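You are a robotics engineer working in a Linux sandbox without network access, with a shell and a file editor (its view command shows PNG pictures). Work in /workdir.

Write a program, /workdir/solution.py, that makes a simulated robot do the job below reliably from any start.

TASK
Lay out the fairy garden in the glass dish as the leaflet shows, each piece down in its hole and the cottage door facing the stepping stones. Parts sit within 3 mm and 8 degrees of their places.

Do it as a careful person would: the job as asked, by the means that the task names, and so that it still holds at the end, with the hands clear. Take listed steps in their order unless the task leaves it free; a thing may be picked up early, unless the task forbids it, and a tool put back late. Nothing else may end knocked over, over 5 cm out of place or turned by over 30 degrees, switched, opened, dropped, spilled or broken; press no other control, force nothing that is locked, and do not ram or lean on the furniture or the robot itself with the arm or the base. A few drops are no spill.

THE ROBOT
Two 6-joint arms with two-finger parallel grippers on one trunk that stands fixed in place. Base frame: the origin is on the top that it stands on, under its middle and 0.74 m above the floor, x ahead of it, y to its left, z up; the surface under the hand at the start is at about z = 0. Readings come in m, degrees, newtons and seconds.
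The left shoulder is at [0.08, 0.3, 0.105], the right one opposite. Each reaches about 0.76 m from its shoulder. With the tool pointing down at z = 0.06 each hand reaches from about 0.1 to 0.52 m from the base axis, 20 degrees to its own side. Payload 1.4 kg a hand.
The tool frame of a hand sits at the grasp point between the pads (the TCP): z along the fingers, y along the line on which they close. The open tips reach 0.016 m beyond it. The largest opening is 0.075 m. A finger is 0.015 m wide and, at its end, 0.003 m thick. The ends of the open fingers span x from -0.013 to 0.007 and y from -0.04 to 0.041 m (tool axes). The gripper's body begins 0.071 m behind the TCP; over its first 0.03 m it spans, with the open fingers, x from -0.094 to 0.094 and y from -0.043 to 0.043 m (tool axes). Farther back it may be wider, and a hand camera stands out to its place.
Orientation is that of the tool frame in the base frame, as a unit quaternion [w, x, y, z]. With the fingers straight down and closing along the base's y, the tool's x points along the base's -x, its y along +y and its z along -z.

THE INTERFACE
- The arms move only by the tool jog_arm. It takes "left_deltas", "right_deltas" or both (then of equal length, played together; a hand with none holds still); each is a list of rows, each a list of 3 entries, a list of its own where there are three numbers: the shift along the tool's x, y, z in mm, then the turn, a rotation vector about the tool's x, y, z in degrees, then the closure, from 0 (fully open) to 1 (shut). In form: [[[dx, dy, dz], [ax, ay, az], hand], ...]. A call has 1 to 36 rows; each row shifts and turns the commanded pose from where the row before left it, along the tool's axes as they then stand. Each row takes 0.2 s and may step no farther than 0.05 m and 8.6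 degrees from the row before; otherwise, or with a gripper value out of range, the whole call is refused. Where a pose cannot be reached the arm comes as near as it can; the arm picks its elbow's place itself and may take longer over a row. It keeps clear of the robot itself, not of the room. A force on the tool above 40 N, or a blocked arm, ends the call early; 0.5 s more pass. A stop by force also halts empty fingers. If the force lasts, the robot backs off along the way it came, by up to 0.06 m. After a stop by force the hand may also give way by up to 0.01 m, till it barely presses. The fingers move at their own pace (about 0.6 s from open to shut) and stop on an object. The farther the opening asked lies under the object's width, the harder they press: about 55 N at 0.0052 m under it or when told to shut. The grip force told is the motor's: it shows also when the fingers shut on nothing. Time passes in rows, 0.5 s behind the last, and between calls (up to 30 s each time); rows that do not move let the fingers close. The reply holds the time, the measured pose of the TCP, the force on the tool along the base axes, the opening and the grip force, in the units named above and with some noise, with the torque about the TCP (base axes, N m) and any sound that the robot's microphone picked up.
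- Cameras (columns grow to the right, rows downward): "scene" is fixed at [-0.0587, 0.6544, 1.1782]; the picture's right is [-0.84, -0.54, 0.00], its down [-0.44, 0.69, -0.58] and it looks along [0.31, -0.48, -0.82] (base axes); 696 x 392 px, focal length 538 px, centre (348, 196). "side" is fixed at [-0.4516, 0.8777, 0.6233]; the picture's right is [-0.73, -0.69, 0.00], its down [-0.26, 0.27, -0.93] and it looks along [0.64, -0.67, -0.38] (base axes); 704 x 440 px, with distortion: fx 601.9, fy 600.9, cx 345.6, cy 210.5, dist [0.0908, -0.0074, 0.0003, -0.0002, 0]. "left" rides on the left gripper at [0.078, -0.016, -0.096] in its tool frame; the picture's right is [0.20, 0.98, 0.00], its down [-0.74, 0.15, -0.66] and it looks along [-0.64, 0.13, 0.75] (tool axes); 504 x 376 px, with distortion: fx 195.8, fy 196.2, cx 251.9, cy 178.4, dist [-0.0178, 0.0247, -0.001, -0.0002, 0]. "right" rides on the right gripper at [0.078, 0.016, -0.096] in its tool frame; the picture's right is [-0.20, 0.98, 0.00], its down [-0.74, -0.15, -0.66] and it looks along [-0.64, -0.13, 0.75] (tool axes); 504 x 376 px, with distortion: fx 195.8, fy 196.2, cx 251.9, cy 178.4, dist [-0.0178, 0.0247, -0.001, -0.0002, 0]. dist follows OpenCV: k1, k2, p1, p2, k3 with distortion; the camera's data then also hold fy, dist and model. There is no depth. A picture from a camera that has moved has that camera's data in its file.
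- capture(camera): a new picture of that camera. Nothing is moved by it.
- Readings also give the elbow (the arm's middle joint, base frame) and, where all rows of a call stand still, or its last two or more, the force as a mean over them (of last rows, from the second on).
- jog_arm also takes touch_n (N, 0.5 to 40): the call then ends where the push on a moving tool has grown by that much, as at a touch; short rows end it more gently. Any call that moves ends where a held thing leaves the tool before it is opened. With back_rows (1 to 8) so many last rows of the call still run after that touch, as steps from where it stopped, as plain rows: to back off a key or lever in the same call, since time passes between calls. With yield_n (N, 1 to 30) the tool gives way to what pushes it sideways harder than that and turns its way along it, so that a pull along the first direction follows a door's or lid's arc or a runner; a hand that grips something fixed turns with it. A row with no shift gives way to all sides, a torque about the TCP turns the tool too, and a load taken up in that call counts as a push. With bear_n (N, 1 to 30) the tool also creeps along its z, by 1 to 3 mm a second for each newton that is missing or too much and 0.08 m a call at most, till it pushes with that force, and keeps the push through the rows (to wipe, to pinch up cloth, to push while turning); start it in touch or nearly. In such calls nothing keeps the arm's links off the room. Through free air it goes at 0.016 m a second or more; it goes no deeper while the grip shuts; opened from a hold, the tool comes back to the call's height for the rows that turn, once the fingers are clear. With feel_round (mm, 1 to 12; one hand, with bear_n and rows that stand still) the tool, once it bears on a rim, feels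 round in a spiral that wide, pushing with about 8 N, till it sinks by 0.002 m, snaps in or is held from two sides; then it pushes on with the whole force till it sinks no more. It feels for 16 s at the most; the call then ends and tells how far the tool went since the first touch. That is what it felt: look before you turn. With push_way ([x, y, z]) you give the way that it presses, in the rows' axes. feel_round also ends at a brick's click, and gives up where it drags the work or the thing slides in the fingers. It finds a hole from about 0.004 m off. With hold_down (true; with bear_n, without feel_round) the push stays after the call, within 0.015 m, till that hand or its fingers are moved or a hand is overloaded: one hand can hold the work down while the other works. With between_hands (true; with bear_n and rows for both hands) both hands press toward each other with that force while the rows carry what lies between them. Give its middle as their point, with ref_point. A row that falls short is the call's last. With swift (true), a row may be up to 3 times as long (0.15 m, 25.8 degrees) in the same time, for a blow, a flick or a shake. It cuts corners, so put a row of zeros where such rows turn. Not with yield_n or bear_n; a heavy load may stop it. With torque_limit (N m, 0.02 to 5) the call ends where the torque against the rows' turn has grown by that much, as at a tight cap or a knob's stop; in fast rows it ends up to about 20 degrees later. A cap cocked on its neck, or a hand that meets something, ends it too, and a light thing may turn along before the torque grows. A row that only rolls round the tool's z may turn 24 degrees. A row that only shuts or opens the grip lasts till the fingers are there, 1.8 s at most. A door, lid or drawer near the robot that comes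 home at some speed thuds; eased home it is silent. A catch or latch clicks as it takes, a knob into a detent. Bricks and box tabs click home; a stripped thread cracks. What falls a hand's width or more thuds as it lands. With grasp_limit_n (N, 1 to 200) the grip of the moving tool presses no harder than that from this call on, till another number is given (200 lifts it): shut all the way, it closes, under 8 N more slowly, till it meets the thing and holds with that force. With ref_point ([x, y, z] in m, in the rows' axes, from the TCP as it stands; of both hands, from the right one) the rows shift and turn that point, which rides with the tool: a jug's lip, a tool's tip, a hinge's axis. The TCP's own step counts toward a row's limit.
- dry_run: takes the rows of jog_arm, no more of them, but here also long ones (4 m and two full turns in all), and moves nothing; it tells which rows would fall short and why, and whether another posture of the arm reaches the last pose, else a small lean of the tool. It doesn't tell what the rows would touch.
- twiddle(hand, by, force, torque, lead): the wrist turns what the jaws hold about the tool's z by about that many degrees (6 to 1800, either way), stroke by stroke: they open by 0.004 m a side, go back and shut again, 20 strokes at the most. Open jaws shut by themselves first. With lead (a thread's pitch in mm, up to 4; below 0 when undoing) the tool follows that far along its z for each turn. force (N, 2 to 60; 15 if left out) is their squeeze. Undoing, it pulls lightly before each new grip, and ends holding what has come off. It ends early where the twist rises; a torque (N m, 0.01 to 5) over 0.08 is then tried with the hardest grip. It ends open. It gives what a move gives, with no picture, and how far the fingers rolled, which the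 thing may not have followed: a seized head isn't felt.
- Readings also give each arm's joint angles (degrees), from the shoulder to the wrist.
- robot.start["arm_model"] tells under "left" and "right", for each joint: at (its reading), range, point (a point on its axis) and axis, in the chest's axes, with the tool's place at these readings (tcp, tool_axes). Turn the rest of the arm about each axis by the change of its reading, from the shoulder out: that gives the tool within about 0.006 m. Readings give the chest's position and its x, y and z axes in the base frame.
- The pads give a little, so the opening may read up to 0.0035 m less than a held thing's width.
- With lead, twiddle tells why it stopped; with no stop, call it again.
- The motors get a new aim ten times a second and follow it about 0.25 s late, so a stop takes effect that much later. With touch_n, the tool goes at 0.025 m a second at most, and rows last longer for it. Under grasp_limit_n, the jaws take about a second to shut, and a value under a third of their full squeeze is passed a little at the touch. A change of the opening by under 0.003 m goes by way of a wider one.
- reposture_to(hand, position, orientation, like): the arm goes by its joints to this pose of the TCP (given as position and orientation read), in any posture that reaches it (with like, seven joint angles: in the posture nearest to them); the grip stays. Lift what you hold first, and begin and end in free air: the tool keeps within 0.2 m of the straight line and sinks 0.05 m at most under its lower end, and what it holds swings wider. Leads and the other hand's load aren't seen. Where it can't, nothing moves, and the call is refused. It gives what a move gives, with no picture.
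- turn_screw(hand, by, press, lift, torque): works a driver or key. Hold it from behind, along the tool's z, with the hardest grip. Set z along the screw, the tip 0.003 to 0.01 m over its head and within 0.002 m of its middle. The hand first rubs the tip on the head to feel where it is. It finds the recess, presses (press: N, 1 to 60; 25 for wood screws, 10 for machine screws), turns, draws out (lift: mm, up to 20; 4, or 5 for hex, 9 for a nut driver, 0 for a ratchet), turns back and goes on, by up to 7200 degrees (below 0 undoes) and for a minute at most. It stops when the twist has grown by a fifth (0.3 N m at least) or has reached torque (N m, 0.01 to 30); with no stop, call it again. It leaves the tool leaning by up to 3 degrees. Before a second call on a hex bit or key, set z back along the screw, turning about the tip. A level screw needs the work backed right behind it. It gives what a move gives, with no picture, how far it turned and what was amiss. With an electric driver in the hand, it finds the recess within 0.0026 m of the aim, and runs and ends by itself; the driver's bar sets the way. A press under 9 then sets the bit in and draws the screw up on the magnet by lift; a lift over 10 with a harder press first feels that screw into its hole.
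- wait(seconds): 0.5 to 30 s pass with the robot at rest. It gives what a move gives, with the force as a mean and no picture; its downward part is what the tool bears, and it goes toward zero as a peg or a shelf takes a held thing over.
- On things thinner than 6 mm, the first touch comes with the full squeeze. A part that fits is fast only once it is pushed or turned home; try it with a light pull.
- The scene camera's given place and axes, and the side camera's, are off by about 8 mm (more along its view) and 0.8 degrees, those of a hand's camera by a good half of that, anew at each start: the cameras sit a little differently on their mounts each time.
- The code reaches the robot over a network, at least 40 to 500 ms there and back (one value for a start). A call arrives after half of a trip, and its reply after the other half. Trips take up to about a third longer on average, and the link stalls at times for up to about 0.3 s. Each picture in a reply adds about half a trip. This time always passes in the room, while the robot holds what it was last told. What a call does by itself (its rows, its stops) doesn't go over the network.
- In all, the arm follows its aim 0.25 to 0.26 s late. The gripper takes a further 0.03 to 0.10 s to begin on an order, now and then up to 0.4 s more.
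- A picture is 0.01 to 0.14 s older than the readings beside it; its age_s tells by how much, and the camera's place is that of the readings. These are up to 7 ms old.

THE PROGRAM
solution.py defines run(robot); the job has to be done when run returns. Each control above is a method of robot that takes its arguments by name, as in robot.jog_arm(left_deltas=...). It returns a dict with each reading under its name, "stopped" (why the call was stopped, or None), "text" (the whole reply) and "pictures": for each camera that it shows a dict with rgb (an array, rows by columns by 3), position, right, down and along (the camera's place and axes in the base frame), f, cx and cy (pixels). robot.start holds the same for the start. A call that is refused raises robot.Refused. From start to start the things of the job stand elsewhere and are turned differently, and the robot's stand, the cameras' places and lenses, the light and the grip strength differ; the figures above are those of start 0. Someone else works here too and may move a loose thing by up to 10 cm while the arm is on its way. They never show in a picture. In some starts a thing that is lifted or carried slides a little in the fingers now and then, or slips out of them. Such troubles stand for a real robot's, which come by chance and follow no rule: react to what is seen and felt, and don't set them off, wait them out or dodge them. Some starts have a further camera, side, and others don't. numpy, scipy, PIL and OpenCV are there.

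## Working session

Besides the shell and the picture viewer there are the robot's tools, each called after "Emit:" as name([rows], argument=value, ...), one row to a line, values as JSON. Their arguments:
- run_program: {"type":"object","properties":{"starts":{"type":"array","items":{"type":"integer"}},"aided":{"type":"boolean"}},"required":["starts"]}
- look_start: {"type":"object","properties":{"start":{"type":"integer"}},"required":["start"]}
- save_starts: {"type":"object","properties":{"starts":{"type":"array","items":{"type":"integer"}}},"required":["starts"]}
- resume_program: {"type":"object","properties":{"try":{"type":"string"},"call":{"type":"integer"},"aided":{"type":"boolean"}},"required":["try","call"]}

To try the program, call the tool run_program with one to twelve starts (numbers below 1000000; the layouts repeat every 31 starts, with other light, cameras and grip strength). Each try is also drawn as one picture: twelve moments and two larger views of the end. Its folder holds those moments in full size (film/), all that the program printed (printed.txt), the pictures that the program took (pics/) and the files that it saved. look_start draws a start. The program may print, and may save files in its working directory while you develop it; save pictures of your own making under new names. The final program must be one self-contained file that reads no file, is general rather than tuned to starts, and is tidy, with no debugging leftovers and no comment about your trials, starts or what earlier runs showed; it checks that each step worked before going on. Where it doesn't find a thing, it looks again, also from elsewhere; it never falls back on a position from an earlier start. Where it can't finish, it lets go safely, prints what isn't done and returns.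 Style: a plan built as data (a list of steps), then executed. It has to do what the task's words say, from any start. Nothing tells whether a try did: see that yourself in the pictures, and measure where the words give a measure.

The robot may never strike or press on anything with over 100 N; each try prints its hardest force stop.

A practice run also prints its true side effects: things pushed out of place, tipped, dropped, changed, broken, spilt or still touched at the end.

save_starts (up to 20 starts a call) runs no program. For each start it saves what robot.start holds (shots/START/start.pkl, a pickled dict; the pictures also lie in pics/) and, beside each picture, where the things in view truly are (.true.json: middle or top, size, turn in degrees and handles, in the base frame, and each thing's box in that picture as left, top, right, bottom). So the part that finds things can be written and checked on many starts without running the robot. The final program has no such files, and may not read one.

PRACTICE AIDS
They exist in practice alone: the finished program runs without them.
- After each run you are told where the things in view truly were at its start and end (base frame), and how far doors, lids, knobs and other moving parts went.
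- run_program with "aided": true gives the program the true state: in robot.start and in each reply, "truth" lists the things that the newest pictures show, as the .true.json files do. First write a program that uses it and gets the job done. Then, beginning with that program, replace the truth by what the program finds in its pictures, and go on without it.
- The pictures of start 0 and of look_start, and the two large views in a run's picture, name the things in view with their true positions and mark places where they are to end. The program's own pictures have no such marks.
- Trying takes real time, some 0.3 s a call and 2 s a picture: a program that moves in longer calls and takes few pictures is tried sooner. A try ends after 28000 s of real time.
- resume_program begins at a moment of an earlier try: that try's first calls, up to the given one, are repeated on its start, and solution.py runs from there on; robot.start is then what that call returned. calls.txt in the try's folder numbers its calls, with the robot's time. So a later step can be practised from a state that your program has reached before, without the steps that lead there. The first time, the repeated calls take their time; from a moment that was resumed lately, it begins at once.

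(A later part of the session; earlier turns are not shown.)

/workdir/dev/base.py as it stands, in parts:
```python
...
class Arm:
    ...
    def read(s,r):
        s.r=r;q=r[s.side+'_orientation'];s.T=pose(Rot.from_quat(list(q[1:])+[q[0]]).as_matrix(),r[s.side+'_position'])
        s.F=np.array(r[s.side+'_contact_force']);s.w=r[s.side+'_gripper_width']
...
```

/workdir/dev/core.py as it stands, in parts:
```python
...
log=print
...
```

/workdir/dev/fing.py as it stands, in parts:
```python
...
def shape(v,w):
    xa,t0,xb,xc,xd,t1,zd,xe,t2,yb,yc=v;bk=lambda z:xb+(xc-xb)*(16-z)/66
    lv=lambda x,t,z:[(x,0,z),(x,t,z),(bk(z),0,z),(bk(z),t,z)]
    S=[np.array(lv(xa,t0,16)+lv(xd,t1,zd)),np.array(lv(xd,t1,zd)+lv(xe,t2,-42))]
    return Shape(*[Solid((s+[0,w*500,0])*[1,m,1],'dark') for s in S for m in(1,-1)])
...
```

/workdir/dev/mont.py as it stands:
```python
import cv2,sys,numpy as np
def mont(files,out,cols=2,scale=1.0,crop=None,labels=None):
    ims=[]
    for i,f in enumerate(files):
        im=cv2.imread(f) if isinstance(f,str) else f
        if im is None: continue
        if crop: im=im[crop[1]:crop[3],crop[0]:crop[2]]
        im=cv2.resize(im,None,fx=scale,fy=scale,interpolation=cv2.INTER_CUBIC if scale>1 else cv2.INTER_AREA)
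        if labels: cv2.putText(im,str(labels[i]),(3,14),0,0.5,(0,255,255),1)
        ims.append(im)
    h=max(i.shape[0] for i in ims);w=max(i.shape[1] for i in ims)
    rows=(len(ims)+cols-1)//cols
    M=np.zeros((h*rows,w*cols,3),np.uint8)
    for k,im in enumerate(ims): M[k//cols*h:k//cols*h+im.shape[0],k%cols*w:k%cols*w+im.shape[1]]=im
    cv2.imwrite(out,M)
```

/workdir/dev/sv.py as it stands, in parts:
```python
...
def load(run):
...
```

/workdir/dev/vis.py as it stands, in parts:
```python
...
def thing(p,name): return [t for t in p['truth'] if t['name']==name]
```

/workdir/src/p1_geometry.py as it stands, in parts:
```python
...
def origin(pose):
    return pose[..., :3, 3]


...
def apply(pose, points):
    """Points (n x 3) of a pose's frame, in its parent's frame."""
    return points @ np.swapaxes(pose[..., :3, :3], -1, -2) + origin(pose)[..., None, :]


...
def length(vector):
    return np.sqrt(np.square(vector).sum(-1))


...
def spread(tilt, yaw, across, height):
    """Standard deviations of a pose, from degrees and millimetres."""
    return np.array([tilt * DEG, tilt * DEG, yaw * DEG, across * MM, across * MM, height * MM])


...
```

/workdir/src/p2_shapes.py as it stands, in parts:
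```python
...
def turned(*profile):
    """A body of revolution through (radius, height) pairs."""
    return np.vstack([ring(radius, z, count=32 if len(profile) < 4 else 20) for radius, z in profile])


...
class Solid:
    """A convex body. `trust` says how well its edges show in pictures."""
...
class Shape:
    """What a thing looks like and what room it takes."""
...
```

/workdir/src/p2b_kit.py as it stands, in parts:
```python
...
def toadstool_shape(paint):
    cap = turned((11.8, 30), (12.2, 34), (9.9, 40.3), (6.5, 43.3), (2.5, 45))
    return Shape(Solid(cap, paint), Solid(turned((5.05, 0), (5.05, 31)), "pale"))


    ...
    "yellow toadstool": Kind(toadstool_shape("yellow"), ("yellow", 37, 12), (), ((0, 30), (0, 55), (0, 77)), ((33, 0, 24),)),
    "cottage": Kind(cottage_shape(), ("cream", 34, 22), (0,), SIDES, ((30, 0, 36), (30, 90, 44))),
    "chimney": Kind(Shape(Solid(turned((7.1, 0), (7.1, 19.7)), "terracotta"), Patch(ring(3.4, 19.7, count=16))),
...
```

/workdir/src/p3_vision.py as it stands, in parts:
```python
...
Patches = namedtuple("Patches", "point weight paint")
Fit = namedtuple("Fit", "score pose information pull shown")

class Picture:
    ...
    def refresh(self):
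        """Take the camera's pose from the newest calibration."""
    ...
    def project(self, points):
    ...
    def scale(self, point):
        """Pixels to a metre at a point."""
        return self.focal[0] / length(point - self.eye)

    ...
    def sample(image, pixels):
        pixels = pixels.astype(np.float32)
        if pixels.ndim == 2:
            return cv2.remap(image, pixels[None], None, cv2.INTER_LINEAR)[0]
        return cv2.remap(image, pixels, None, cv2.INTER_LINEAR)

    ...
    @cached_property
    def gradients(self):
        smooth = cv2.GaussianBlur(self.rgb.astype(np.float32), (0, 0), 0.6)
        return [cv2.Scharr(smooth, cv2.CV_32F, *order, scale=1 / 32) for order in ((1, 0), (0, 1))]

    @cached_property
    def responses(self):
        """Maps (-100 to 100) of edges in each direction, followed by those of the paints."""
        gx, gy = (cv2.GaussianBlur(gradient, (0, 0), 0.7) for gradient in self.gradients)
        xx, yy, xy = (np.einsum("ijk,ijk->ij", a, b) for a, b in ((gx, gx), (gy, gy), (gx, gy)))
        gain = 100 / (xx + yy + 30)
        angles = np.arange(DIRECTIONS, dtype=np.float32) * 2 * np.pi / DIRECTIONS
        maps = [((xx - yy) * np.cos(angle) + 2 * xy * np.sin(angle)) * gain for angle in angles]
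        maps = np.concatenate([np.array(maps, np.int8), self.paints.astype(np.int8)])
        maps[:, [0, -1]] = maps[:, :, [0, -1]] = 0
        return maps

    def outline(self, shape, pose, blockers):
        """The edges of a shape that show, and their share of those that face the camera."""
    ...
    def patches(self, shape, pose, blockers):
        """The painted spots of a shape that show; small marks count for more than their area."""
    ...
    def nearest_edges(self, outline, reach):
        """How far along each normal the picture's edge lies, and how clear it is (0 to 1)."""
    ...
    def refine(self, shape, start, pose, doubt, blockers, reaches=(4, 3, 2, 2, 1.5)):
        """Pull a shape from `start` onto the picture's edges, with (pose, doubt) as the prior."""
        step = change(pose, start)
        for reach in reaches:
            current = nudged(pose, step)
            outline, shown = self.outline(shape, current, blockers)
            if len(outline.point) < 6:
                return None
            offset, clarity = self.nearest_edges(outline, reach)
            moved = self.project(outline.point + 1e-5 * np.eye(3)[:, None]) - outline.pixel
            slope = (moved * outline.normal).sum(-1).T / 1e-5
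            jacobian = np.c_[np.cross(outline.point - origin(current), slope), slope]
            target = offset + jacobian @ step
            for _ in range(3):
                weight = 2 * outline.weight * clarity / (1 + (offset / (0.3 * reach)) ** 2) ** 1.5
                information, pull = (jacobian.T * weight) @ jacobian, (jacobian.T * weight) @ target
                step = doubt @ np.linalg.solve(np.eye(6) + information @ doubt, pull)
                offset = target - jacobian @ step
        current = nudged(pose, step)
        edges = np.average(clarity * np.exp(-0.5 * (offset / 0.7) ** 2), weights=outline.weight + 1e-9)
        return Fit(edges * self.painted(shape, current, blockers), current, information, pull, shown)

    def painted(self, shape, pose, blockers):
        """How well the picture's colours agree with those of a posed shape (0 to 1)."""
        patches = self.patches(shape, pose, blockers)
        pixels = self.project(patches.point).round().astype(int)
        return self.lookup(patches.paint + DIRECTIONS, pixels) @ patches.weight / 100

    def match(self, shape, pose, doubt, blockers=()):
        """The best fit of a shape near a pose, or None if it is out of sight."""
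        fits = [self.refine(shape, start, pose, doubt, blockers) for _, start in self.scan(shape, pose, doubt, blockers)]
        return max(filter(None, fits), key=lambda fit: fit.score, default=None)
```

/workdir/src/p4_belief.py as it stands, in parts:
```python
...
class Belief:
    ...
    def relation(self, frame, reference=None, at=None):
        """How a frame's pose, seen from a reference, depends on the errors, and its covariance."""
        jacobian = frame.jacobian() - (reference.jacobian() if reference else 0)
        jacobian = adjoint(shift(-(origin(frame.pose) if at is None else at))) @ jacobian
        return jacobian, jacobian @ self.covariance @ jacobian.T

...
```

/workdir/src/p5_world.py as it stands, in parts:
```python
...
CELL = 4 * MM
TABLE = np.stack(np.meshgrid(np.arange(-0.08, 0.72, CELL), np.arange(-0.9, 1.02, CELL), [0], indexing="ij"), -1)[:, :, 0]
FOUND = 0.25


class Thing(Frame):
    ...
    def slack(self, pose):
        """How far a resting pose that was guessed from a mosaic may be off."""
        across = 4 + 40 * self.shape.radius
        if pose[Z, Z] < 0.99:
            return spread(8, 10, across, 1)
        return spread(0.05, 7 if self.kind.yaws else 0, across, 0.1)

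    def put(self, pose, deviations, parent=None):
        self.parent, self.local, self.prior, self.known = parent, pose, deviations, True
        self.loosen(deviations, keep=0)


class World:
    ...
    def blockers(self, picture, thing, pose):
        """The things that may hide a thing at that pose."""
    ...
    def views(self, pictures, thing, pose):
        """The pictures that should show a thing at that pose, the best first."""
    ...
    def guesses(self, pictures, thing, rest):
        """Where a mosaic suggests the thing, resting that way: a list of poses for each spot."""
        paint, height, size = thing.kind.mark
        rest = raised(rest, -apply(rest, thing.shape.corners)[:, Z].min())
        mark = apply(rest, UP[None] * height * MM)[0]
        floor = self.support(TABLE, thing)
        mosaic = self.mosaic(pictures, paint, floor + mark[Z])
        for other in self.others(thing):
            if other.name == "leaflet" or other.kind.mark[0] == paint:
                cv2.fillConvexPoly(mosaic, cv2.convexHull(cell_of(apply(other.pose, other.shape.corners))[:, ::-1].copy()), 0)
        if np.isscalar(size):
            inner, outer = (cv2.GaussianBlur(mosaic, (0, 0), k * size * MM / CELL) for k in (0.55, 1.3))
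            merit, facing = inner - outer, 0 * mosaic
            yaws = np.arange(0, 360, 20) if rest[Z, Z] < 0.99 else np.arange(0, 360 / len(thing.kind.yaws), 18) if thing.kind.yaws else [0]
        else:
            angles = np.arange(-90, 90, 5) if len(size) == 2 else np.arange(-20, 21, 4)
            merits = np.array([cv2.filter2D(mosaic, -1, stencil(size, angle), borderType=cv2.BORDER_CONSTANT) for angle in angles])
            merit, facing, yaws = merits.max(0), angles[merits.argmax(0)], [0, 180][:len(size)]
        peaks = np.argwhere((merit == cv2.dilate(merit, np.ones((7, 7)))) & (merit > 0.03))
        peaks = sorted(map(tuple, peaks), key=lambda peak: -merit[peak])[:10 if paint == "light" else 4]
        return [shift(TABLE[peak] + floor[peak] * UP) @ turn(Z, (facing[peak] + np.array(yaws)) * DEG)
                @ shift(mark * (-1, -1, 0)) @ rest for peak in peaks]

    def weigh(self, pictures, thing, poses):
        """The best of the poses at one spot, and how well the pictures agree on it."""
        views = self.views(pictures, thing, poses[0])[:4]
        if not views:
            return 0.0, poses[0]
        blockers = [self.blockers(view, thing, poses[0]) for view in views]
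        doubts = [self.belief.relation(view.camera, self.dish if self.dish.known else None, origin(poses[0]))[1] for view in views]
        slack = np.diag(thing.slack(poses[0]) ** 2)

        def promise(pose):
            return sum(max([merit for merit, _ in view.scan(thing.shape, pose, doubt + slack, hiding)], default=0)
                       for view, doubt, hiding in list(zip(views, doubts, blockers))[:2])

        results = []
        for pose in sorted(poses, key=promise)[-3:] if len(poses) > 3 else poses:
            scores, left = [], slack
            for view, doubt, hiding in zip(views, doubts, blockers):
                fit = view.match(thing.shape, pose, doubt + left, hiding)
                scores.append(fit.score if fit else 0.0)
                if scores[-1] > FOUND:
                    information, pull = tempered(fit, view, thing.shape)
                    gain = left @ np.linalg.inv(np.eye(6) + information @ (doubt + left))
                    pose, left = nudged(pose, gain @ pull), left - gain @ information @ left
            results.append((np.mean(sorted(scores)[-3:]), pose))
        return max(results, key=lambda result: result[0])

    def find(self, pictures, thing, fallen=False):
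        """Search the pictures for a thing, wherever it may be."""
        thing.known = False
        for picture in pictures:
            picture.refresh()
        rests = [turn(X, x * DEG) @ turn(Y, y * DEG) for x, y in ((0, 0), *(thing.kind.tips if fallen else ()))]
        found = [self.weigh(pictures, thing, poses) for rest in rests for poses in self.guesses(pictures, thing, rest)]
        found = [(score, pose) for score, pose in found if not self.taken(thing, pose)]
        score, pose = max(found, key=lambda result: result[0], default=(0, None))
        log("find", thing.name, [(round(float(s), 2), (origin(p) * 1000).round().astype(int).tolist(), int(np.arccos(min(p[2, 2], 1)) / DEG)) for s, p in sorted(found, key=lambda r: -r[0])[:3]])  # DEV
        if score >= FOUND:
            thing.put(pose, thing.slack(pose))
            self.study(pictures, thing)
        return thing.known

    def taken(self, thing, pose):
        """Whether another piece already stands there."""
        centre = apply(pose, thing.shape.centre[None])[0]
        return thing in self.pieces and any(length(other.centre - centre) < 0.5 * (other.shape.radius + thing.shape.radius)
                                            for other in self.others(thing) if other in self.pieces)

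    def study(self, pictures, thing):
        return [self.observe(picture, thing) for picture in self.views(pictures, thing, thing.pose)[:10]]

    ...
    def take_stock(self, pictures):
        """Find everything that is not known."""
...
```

View /workdir/tmp/a.png

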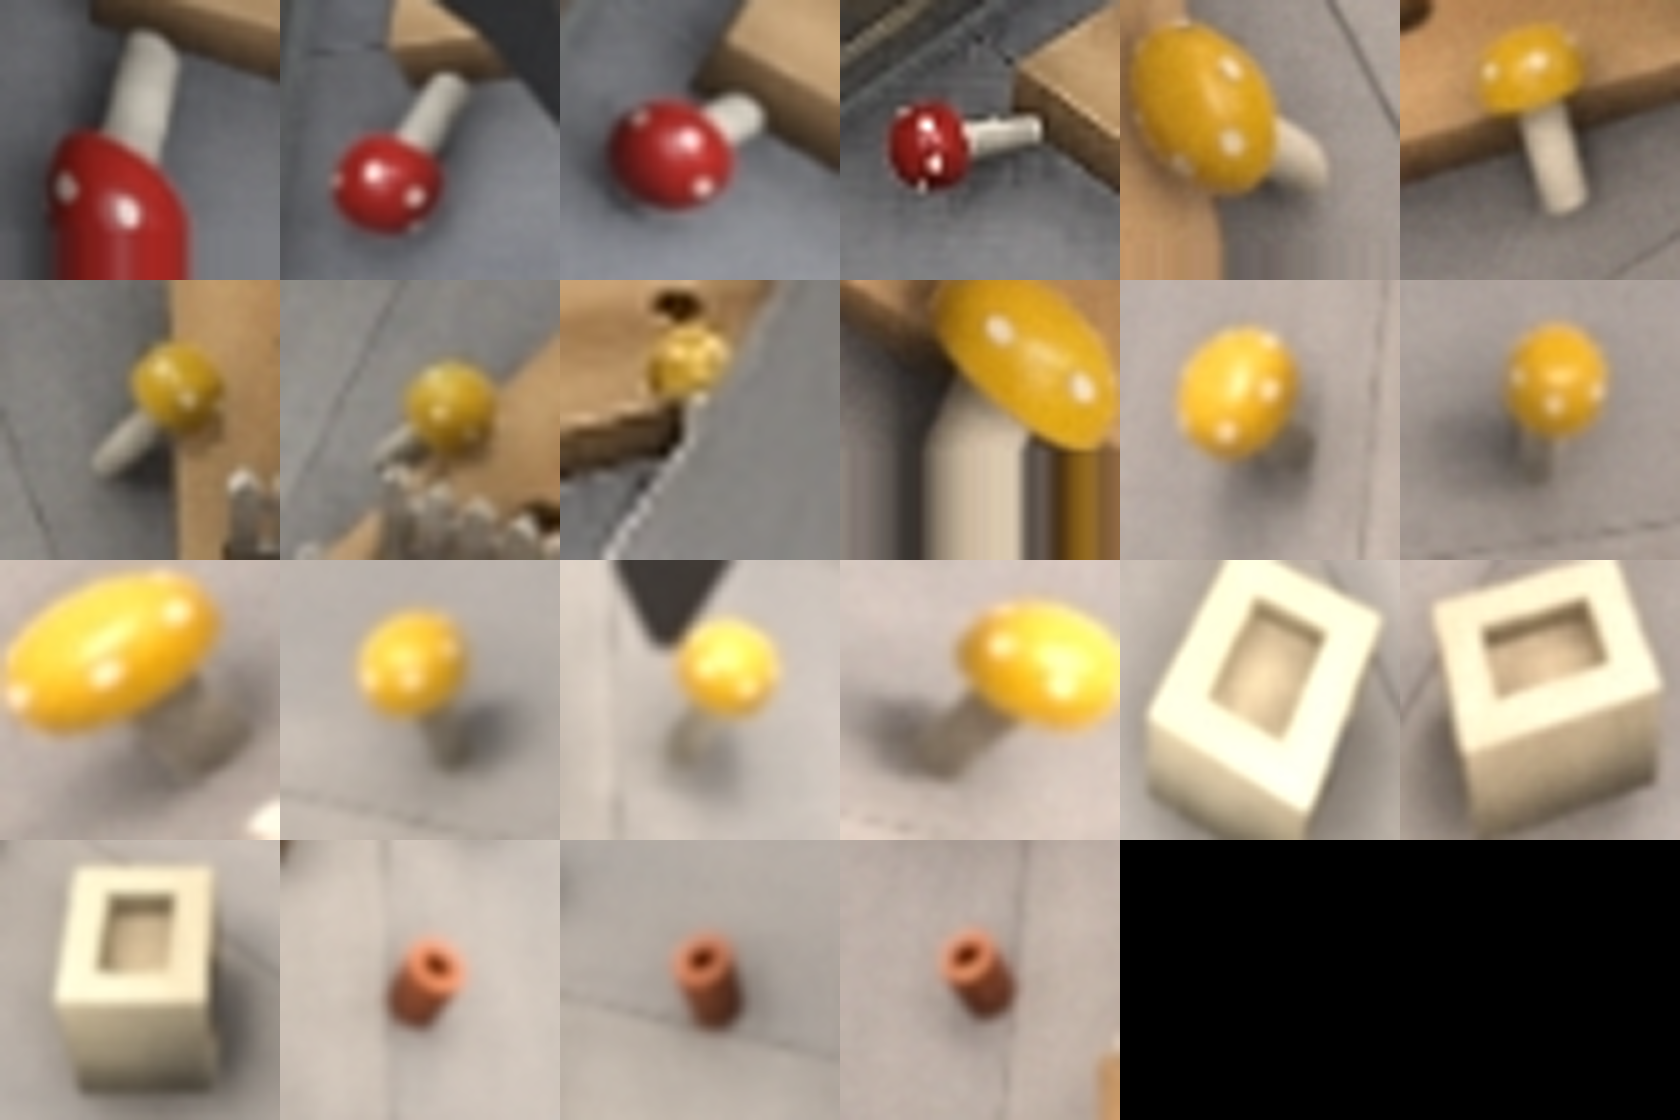

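```bash
cd /workdir/src; python - <<'E'
import re
s=open('p3_vision.py').read()
s=s.replace('"score pose information pull shown"','"score evidence pose information pull shown"')
s=s.replace('''        return Fit(edges * self.painted(shape, current, blockers), current, information, pull, shown)
''','''        score = edges * self.painted(shape, current, blockers)
        extent = (outline.weight / self.scale(outline.point)).sum() / shape.radius
        return Fit(score, score * extent ** 0.75, current, information, pull, shown)
''').replace("key=lambda fit: fit.score, default=None","key=lambda fit: fit.evidence, default=None")
open('p3_vision.py','w').write(s)
s=open('p5_world.py').read()
s=s.replace("np.arange(-0.08, 0.72, CELL), np.arange(-0.9, 1.02, CELL)","np.arange(-0.08, 0.72, CELL), np.arange(-0.8, 1.02, CELL)")
s=s.replace('''FOUND = 0.25
''','''IN_REACH = (TABLE[..., X] > -0.03) & (length(abs(TABLE[..., :2]) - SHOULDER["left"][:2]) < 0.72)
FOUND = 0.25
Verdict = namedtuple("Verdict", "score evidence pose")
''')
s=s.replace("& (merit > 0.03))","& (merit > max(0.03, 0.3 * merit[IN_REACH].max())) & IN_REACH)")
s=s.replace("return 0.0, poses[0]","return Verdict(0.0, 0.0, poses[0])")
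s=s.replace('''                scores.append(fit.score if fit else 0.0)
                if scores[-1] > FOUND:''','''                scores.append(fit[:2] if fit else (0.0, 0.0))
                if fit and fit.score > FOUND:''')
s=s.replace('''            results.append((np.mean(sorted(scores)[-3:]), pose))
        return max(results, key=lambda result: result[0])
''','''            results.append(Verdict(*np.mean(sorted(scores)[-3:], 0) * (1 - 0.3 / len(views) ** 2), pose))
        return max(results, key=lambda verdict: verdict.evidence)
''')
a=s.index("        found = [(score, pose) for score");b=s.index("    def taken")
s=s[:a]+'''        found = [verdict for verdict in found if verdict.score >= FOUND and not self.taken(thing, verdict.pose)]
        log("find", thing.name, [(round(float(s), 2), round(float(e), 2), *(origin(p) * 1000).round().astype(int).tolist(), int(np.arccos(min(p[2, 2], 1)) / DEG)) for s, e, p in sorted(found, key=lambda r: -r[0])[:4]])  # DEV
        if not found:
            return False

        # The spot is the likeliest one near where the thing was; a thing mostly stands upright.
        def centre(verdict):
            return apply(verdict.pose, thing.shape.centre[None])[0]

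        last = thing.centre if thing.prior.any() else self.dish.centre
        best = max(found, key=lambda verdict: verdict.score - 0.2 * length(centre(verdict) - last))
        there = [verdict for verdict in found if length(centre(verdict) - centre(best)) < 0.03]
        pose = max(there, key=lambda verdict: verdict.evidence * (1.15 if verdict.pose[Z, Z] > 0.999 else 1)).pose
        thing.put(pose, thing.slack(pose))
        self.study(pictures, thing)
        return True

'''+s[b:]
open('p5_world.py','w').write(s)
s=open('p2b_kit.py').read()
s=s.replace("turned((11.8, 30), (12.2, 34), (9.9, 40.3), (6.5, 43.3), (2.5, 45))","turned((6, 27.5), (10.5, 29.5), (12.1, 32.5), (11.9, 36), (9.9, 40.3), (6.5, 43.3), (2.5, 45))").replace('("cream", 34, 22)','("cream", 38, 22)')
open('p2b_kit.py','w').write(s)
E
cd ../dev; cat > t2.py <<'E'
from sv import *
import core;core.log=lambda *a:0
from scipy.spatial import cKDTree
G=[];stats={}
for run in sys.argv[1:]:
    W,P,tr=load(run);W.take_stock(P)
    print(run,[(t.name[:7],round(t.tilt/DEG)) if t.known else t.name+' LOST' for t in W.things if not t.known or t.tilt>.1])
    for th in W.things:
        if not th.known: continue
        for p in P: p.refresh()
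        for p in W.views(P,th,th.pose)[:5]:
            bl=W.blockers(p,th,th.pose);f=p.match(th.shape,th.pose,W.belief.relation(th,p.camera)[1],bl)
            if not f: continue
            pa=p.patches(th.shape,f.pose,bl)
            if not len(pa.point): continue
            hsv=cv2.cvtColor(p.sample(p.rgb,p.project(pa.point))[None]/p.white,cv2.COLOR_RGB2HSV)[0];hsv[hsv[:,0]>300,0]-=360
            for k in set(pa.paint): stats.setdefault((th.name,list(PAINTS)[k]),[]).append(hsv[pa.paint==k])
            if 'toad' in th.name and p.joints is not None and f.score>.35: G.append([p,f.pose,bl])
    for p in P:
        for k in('responses','paints','gradients','clear'): p.__dict__.pop(k,0)
for k,v in stats.items(): v=np.vstack(v);print(k,*[np.percentile(v[:,i],[4,20,50,80,96]) for i in range(3)])
zs=np.array([27,28.5,30.5,33,36,39,42,44])
def mk(v): return Shape(Solid(turned(*zip(v[:8],zs),(1.5,v[9])),'red'),Solid(turned((v[8],0),(v[8],28)),'pale'))
v=np.array([5.5,8.5,11,12.1,11.9,10.6,8,5,5,45.]);G=[g for g in G if g[0].scale(origin(g[1]))>650];print(len(G))
for reach in(3,2,2,1.5,1.5):
    sh=mk(v);shs=[mk(v+e*.02) for e in np.eye(len(v))];H=np.eye(len(v))*3;b=np.zeros(len(v))
    for g in G:
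        p,T,bl=g;T=p.refine(sh,T,T,np.diag(spread(.1 if T[2,2]>.99 else 2,.1 if T[2,2]>.99 else 2,.4,.4)**2),bl).pose;o=p.outline(sh,T,bl)[0];off,c=p.nearest_edges(o,reach);J=np.zeros((len(off),len(v)))
        for j in range(len(v)):
            u=p.outline(shs[j],T,bl)[0];dd,i=cKDTree(u.pixel).query(o.pixel);dn=((u.pixel[i]-o.pixel)*o.normal).sum(1)/.02;J[:,j]=np.where(abs(dn)<5,dn,0)
        w=2*o.weight*c/(1+(off/(.3*reach))**2);H+=(J.T*w)@J;b+=(J.T*w)@off
        for k in('responses','paints','gradients'): p.__dict__.pop(k,0)
    v=v+np.linalg.solve(H,b);print(v)
E
time python t2.py 010_start{23,30,1,15,21,19}
```

```text
010_start23 [('yellow ', 41)]
010_start30 [('red toa', 76)]
010_start1 [('yellow ', 35)]
010_start15 [('yellow ', 24)]
010_start21 []
010_start19 []
('dish', 'dark') [ 8.11 21.16 26.43 30.44 42.1 ] [0.03 0.11 0.22 0.34 0.52] [0.14 0.24 0.34 0.43 0.53]
('dish', 'soil') [18.25 25.19 26.95 28.58 34.86] [0.04 0.24 0.29 0.31 0.34] [0.26 0.48 0.69 0.78 0.89]
('holder', 'wood') [28.8  31.46 33.08 35.06 44.76] [0.28 0.37 0.42 0.45 0.5 ] [0.54 0.76 1.21 1.35 1.49]
('leaflet', 'paper') [ 15.56  29.99  39.56  62.74 213.02] [0.02 0.04 0.07 0.14 0.31] [0.45 0.92 1.34 1.52 1.71]
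('pond', 'pale') [ 31.81  66.84 204.45 206.88 210.49] [0.01 0.03 0.18 0.66 0.72] [0.55 0.73 1.15 1.31 1.41]
('pond', 'blue') [201.1  204.92 205.94 207.45 210.23] [0.02 0.41 0.62 0.7  0.73] [0.98 1.15 1.28 1.37 1.44]
('roof', 'red') [ 6.22  7.32  8.03  8.93 17.12] [0.07 0.58 0.62 0.65 0.69] [0.37 0.7  0.89 1.01 1.15]
('fern', 'dark') [-7.74 13.39 25.19 36.33 59.96] [0.03 0.07 0.11 0.14 0.21] [0.15 0.2  0.26 0.35 0.49]
('fern', 'green') [ 37.4   77.24  86.35  91.27 112.  ] [0.02 0.09 0.32 0.56 0.69] [0.24 0.35 0.56 0.8  0.98]
('moss', 'dark') [-12.45  18.88  37.93  65.86  90.93] [0.01 0.05 0.11 0.19 0.47] [0.13 0.17 0.22 0.37 1.91]
('moss', 'green') [39.19 71.63 75.89 78.15 80.64] [0.01 0.36 0.56 0.65 0.73] [0.28 0.39 0.5  0.64 1.43]
('red toadstool', 'red') [1.93 2.93 3.8  5.02 8.45] [0.27 0.46 0.62 0.73 0.79] [0.68 0.87 1.05 1.25 1.46]
('red toadstool', 'pale') [ 6.52 15.45 33.25 41.17 47.32] [0.07 0.11 0.14 0.21 0.42] [0.51 0.66 0.79 0.91 1.3 ]
('yellow toadstool', 'yellow') [39.36 41.52 43.35 45.5  51.7 ] [0.36 0.5  0.64 0.76 0.84] [0.82 1.07 1.27 1.43 1.65]
('yellow toadstool', 'pale') [31.63 36.58 39.96 42.69 53.57] [0.01 0.11 0.15 0.29 0.53] [0.63 0.74 0.87 1.01 1.25]
('cottage', 'cream') [ 37.21  40.07  42.36  45.57 100.65] [0.04 0.15 0.21 0.24 0.28] [0.46 0.73 1.01 1.34 1.62]
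('cottage', 'dark') [34.81 37.23 38.56 40.36 42.58] [0.16 0.25 0.31 0.37 0.4 ] [0.21 0.31 0.39 0.48 0.6 ]
('cottage', 'blue') [ 22.73  37.12 218.41 222.64 244.68] [0.04 0.13 0.18 0.34 0.55] [0.25 0.3  0.35 0.43 0.52]
('chimney', 'terracotta') [15.55 16.83 18.07 19.05 20.36] [0.3  0.4  0.53 0.62 0.67] [0.38 0.52 0.66 1.   1.18]
('stone', 'pale') [ 27.99  42.43  52.87  69.24 120.4 ] [0.02 0.03 0.04 0.06 0.09] [0.4  0.53 0.85 1.27 1.46]
('fence', 'pale') [28.49 31.12 33.38 36.3  42.42] [0.06 0.12 0.19 0.26 0.31] [0.58 0.72 0.89 1.08 1.41]
11
[ 5.07  8.71 10.99 12.19 11.97 11.06  8.39  5.02  4.83 45.  ]
[ 4.83  8.83 10.96 12.21 12.   11.05  8.55  4.85  4.83 45.  ]
[ 4.83  8.94 10.95 12.22 12.01 11.06  8.68  4.68  4.83 44.97]
[ 4.83  9.02 11.01 12.22 12.02 11.07  8.7   4.5   4.86 44.89]
[ 4.83  9.09 10.98 12.23 12.02 11.08  8.7   4.34  4.87 44.83]
real	3m45.652s
user	3m43.231s
sys	0m0.539s
```

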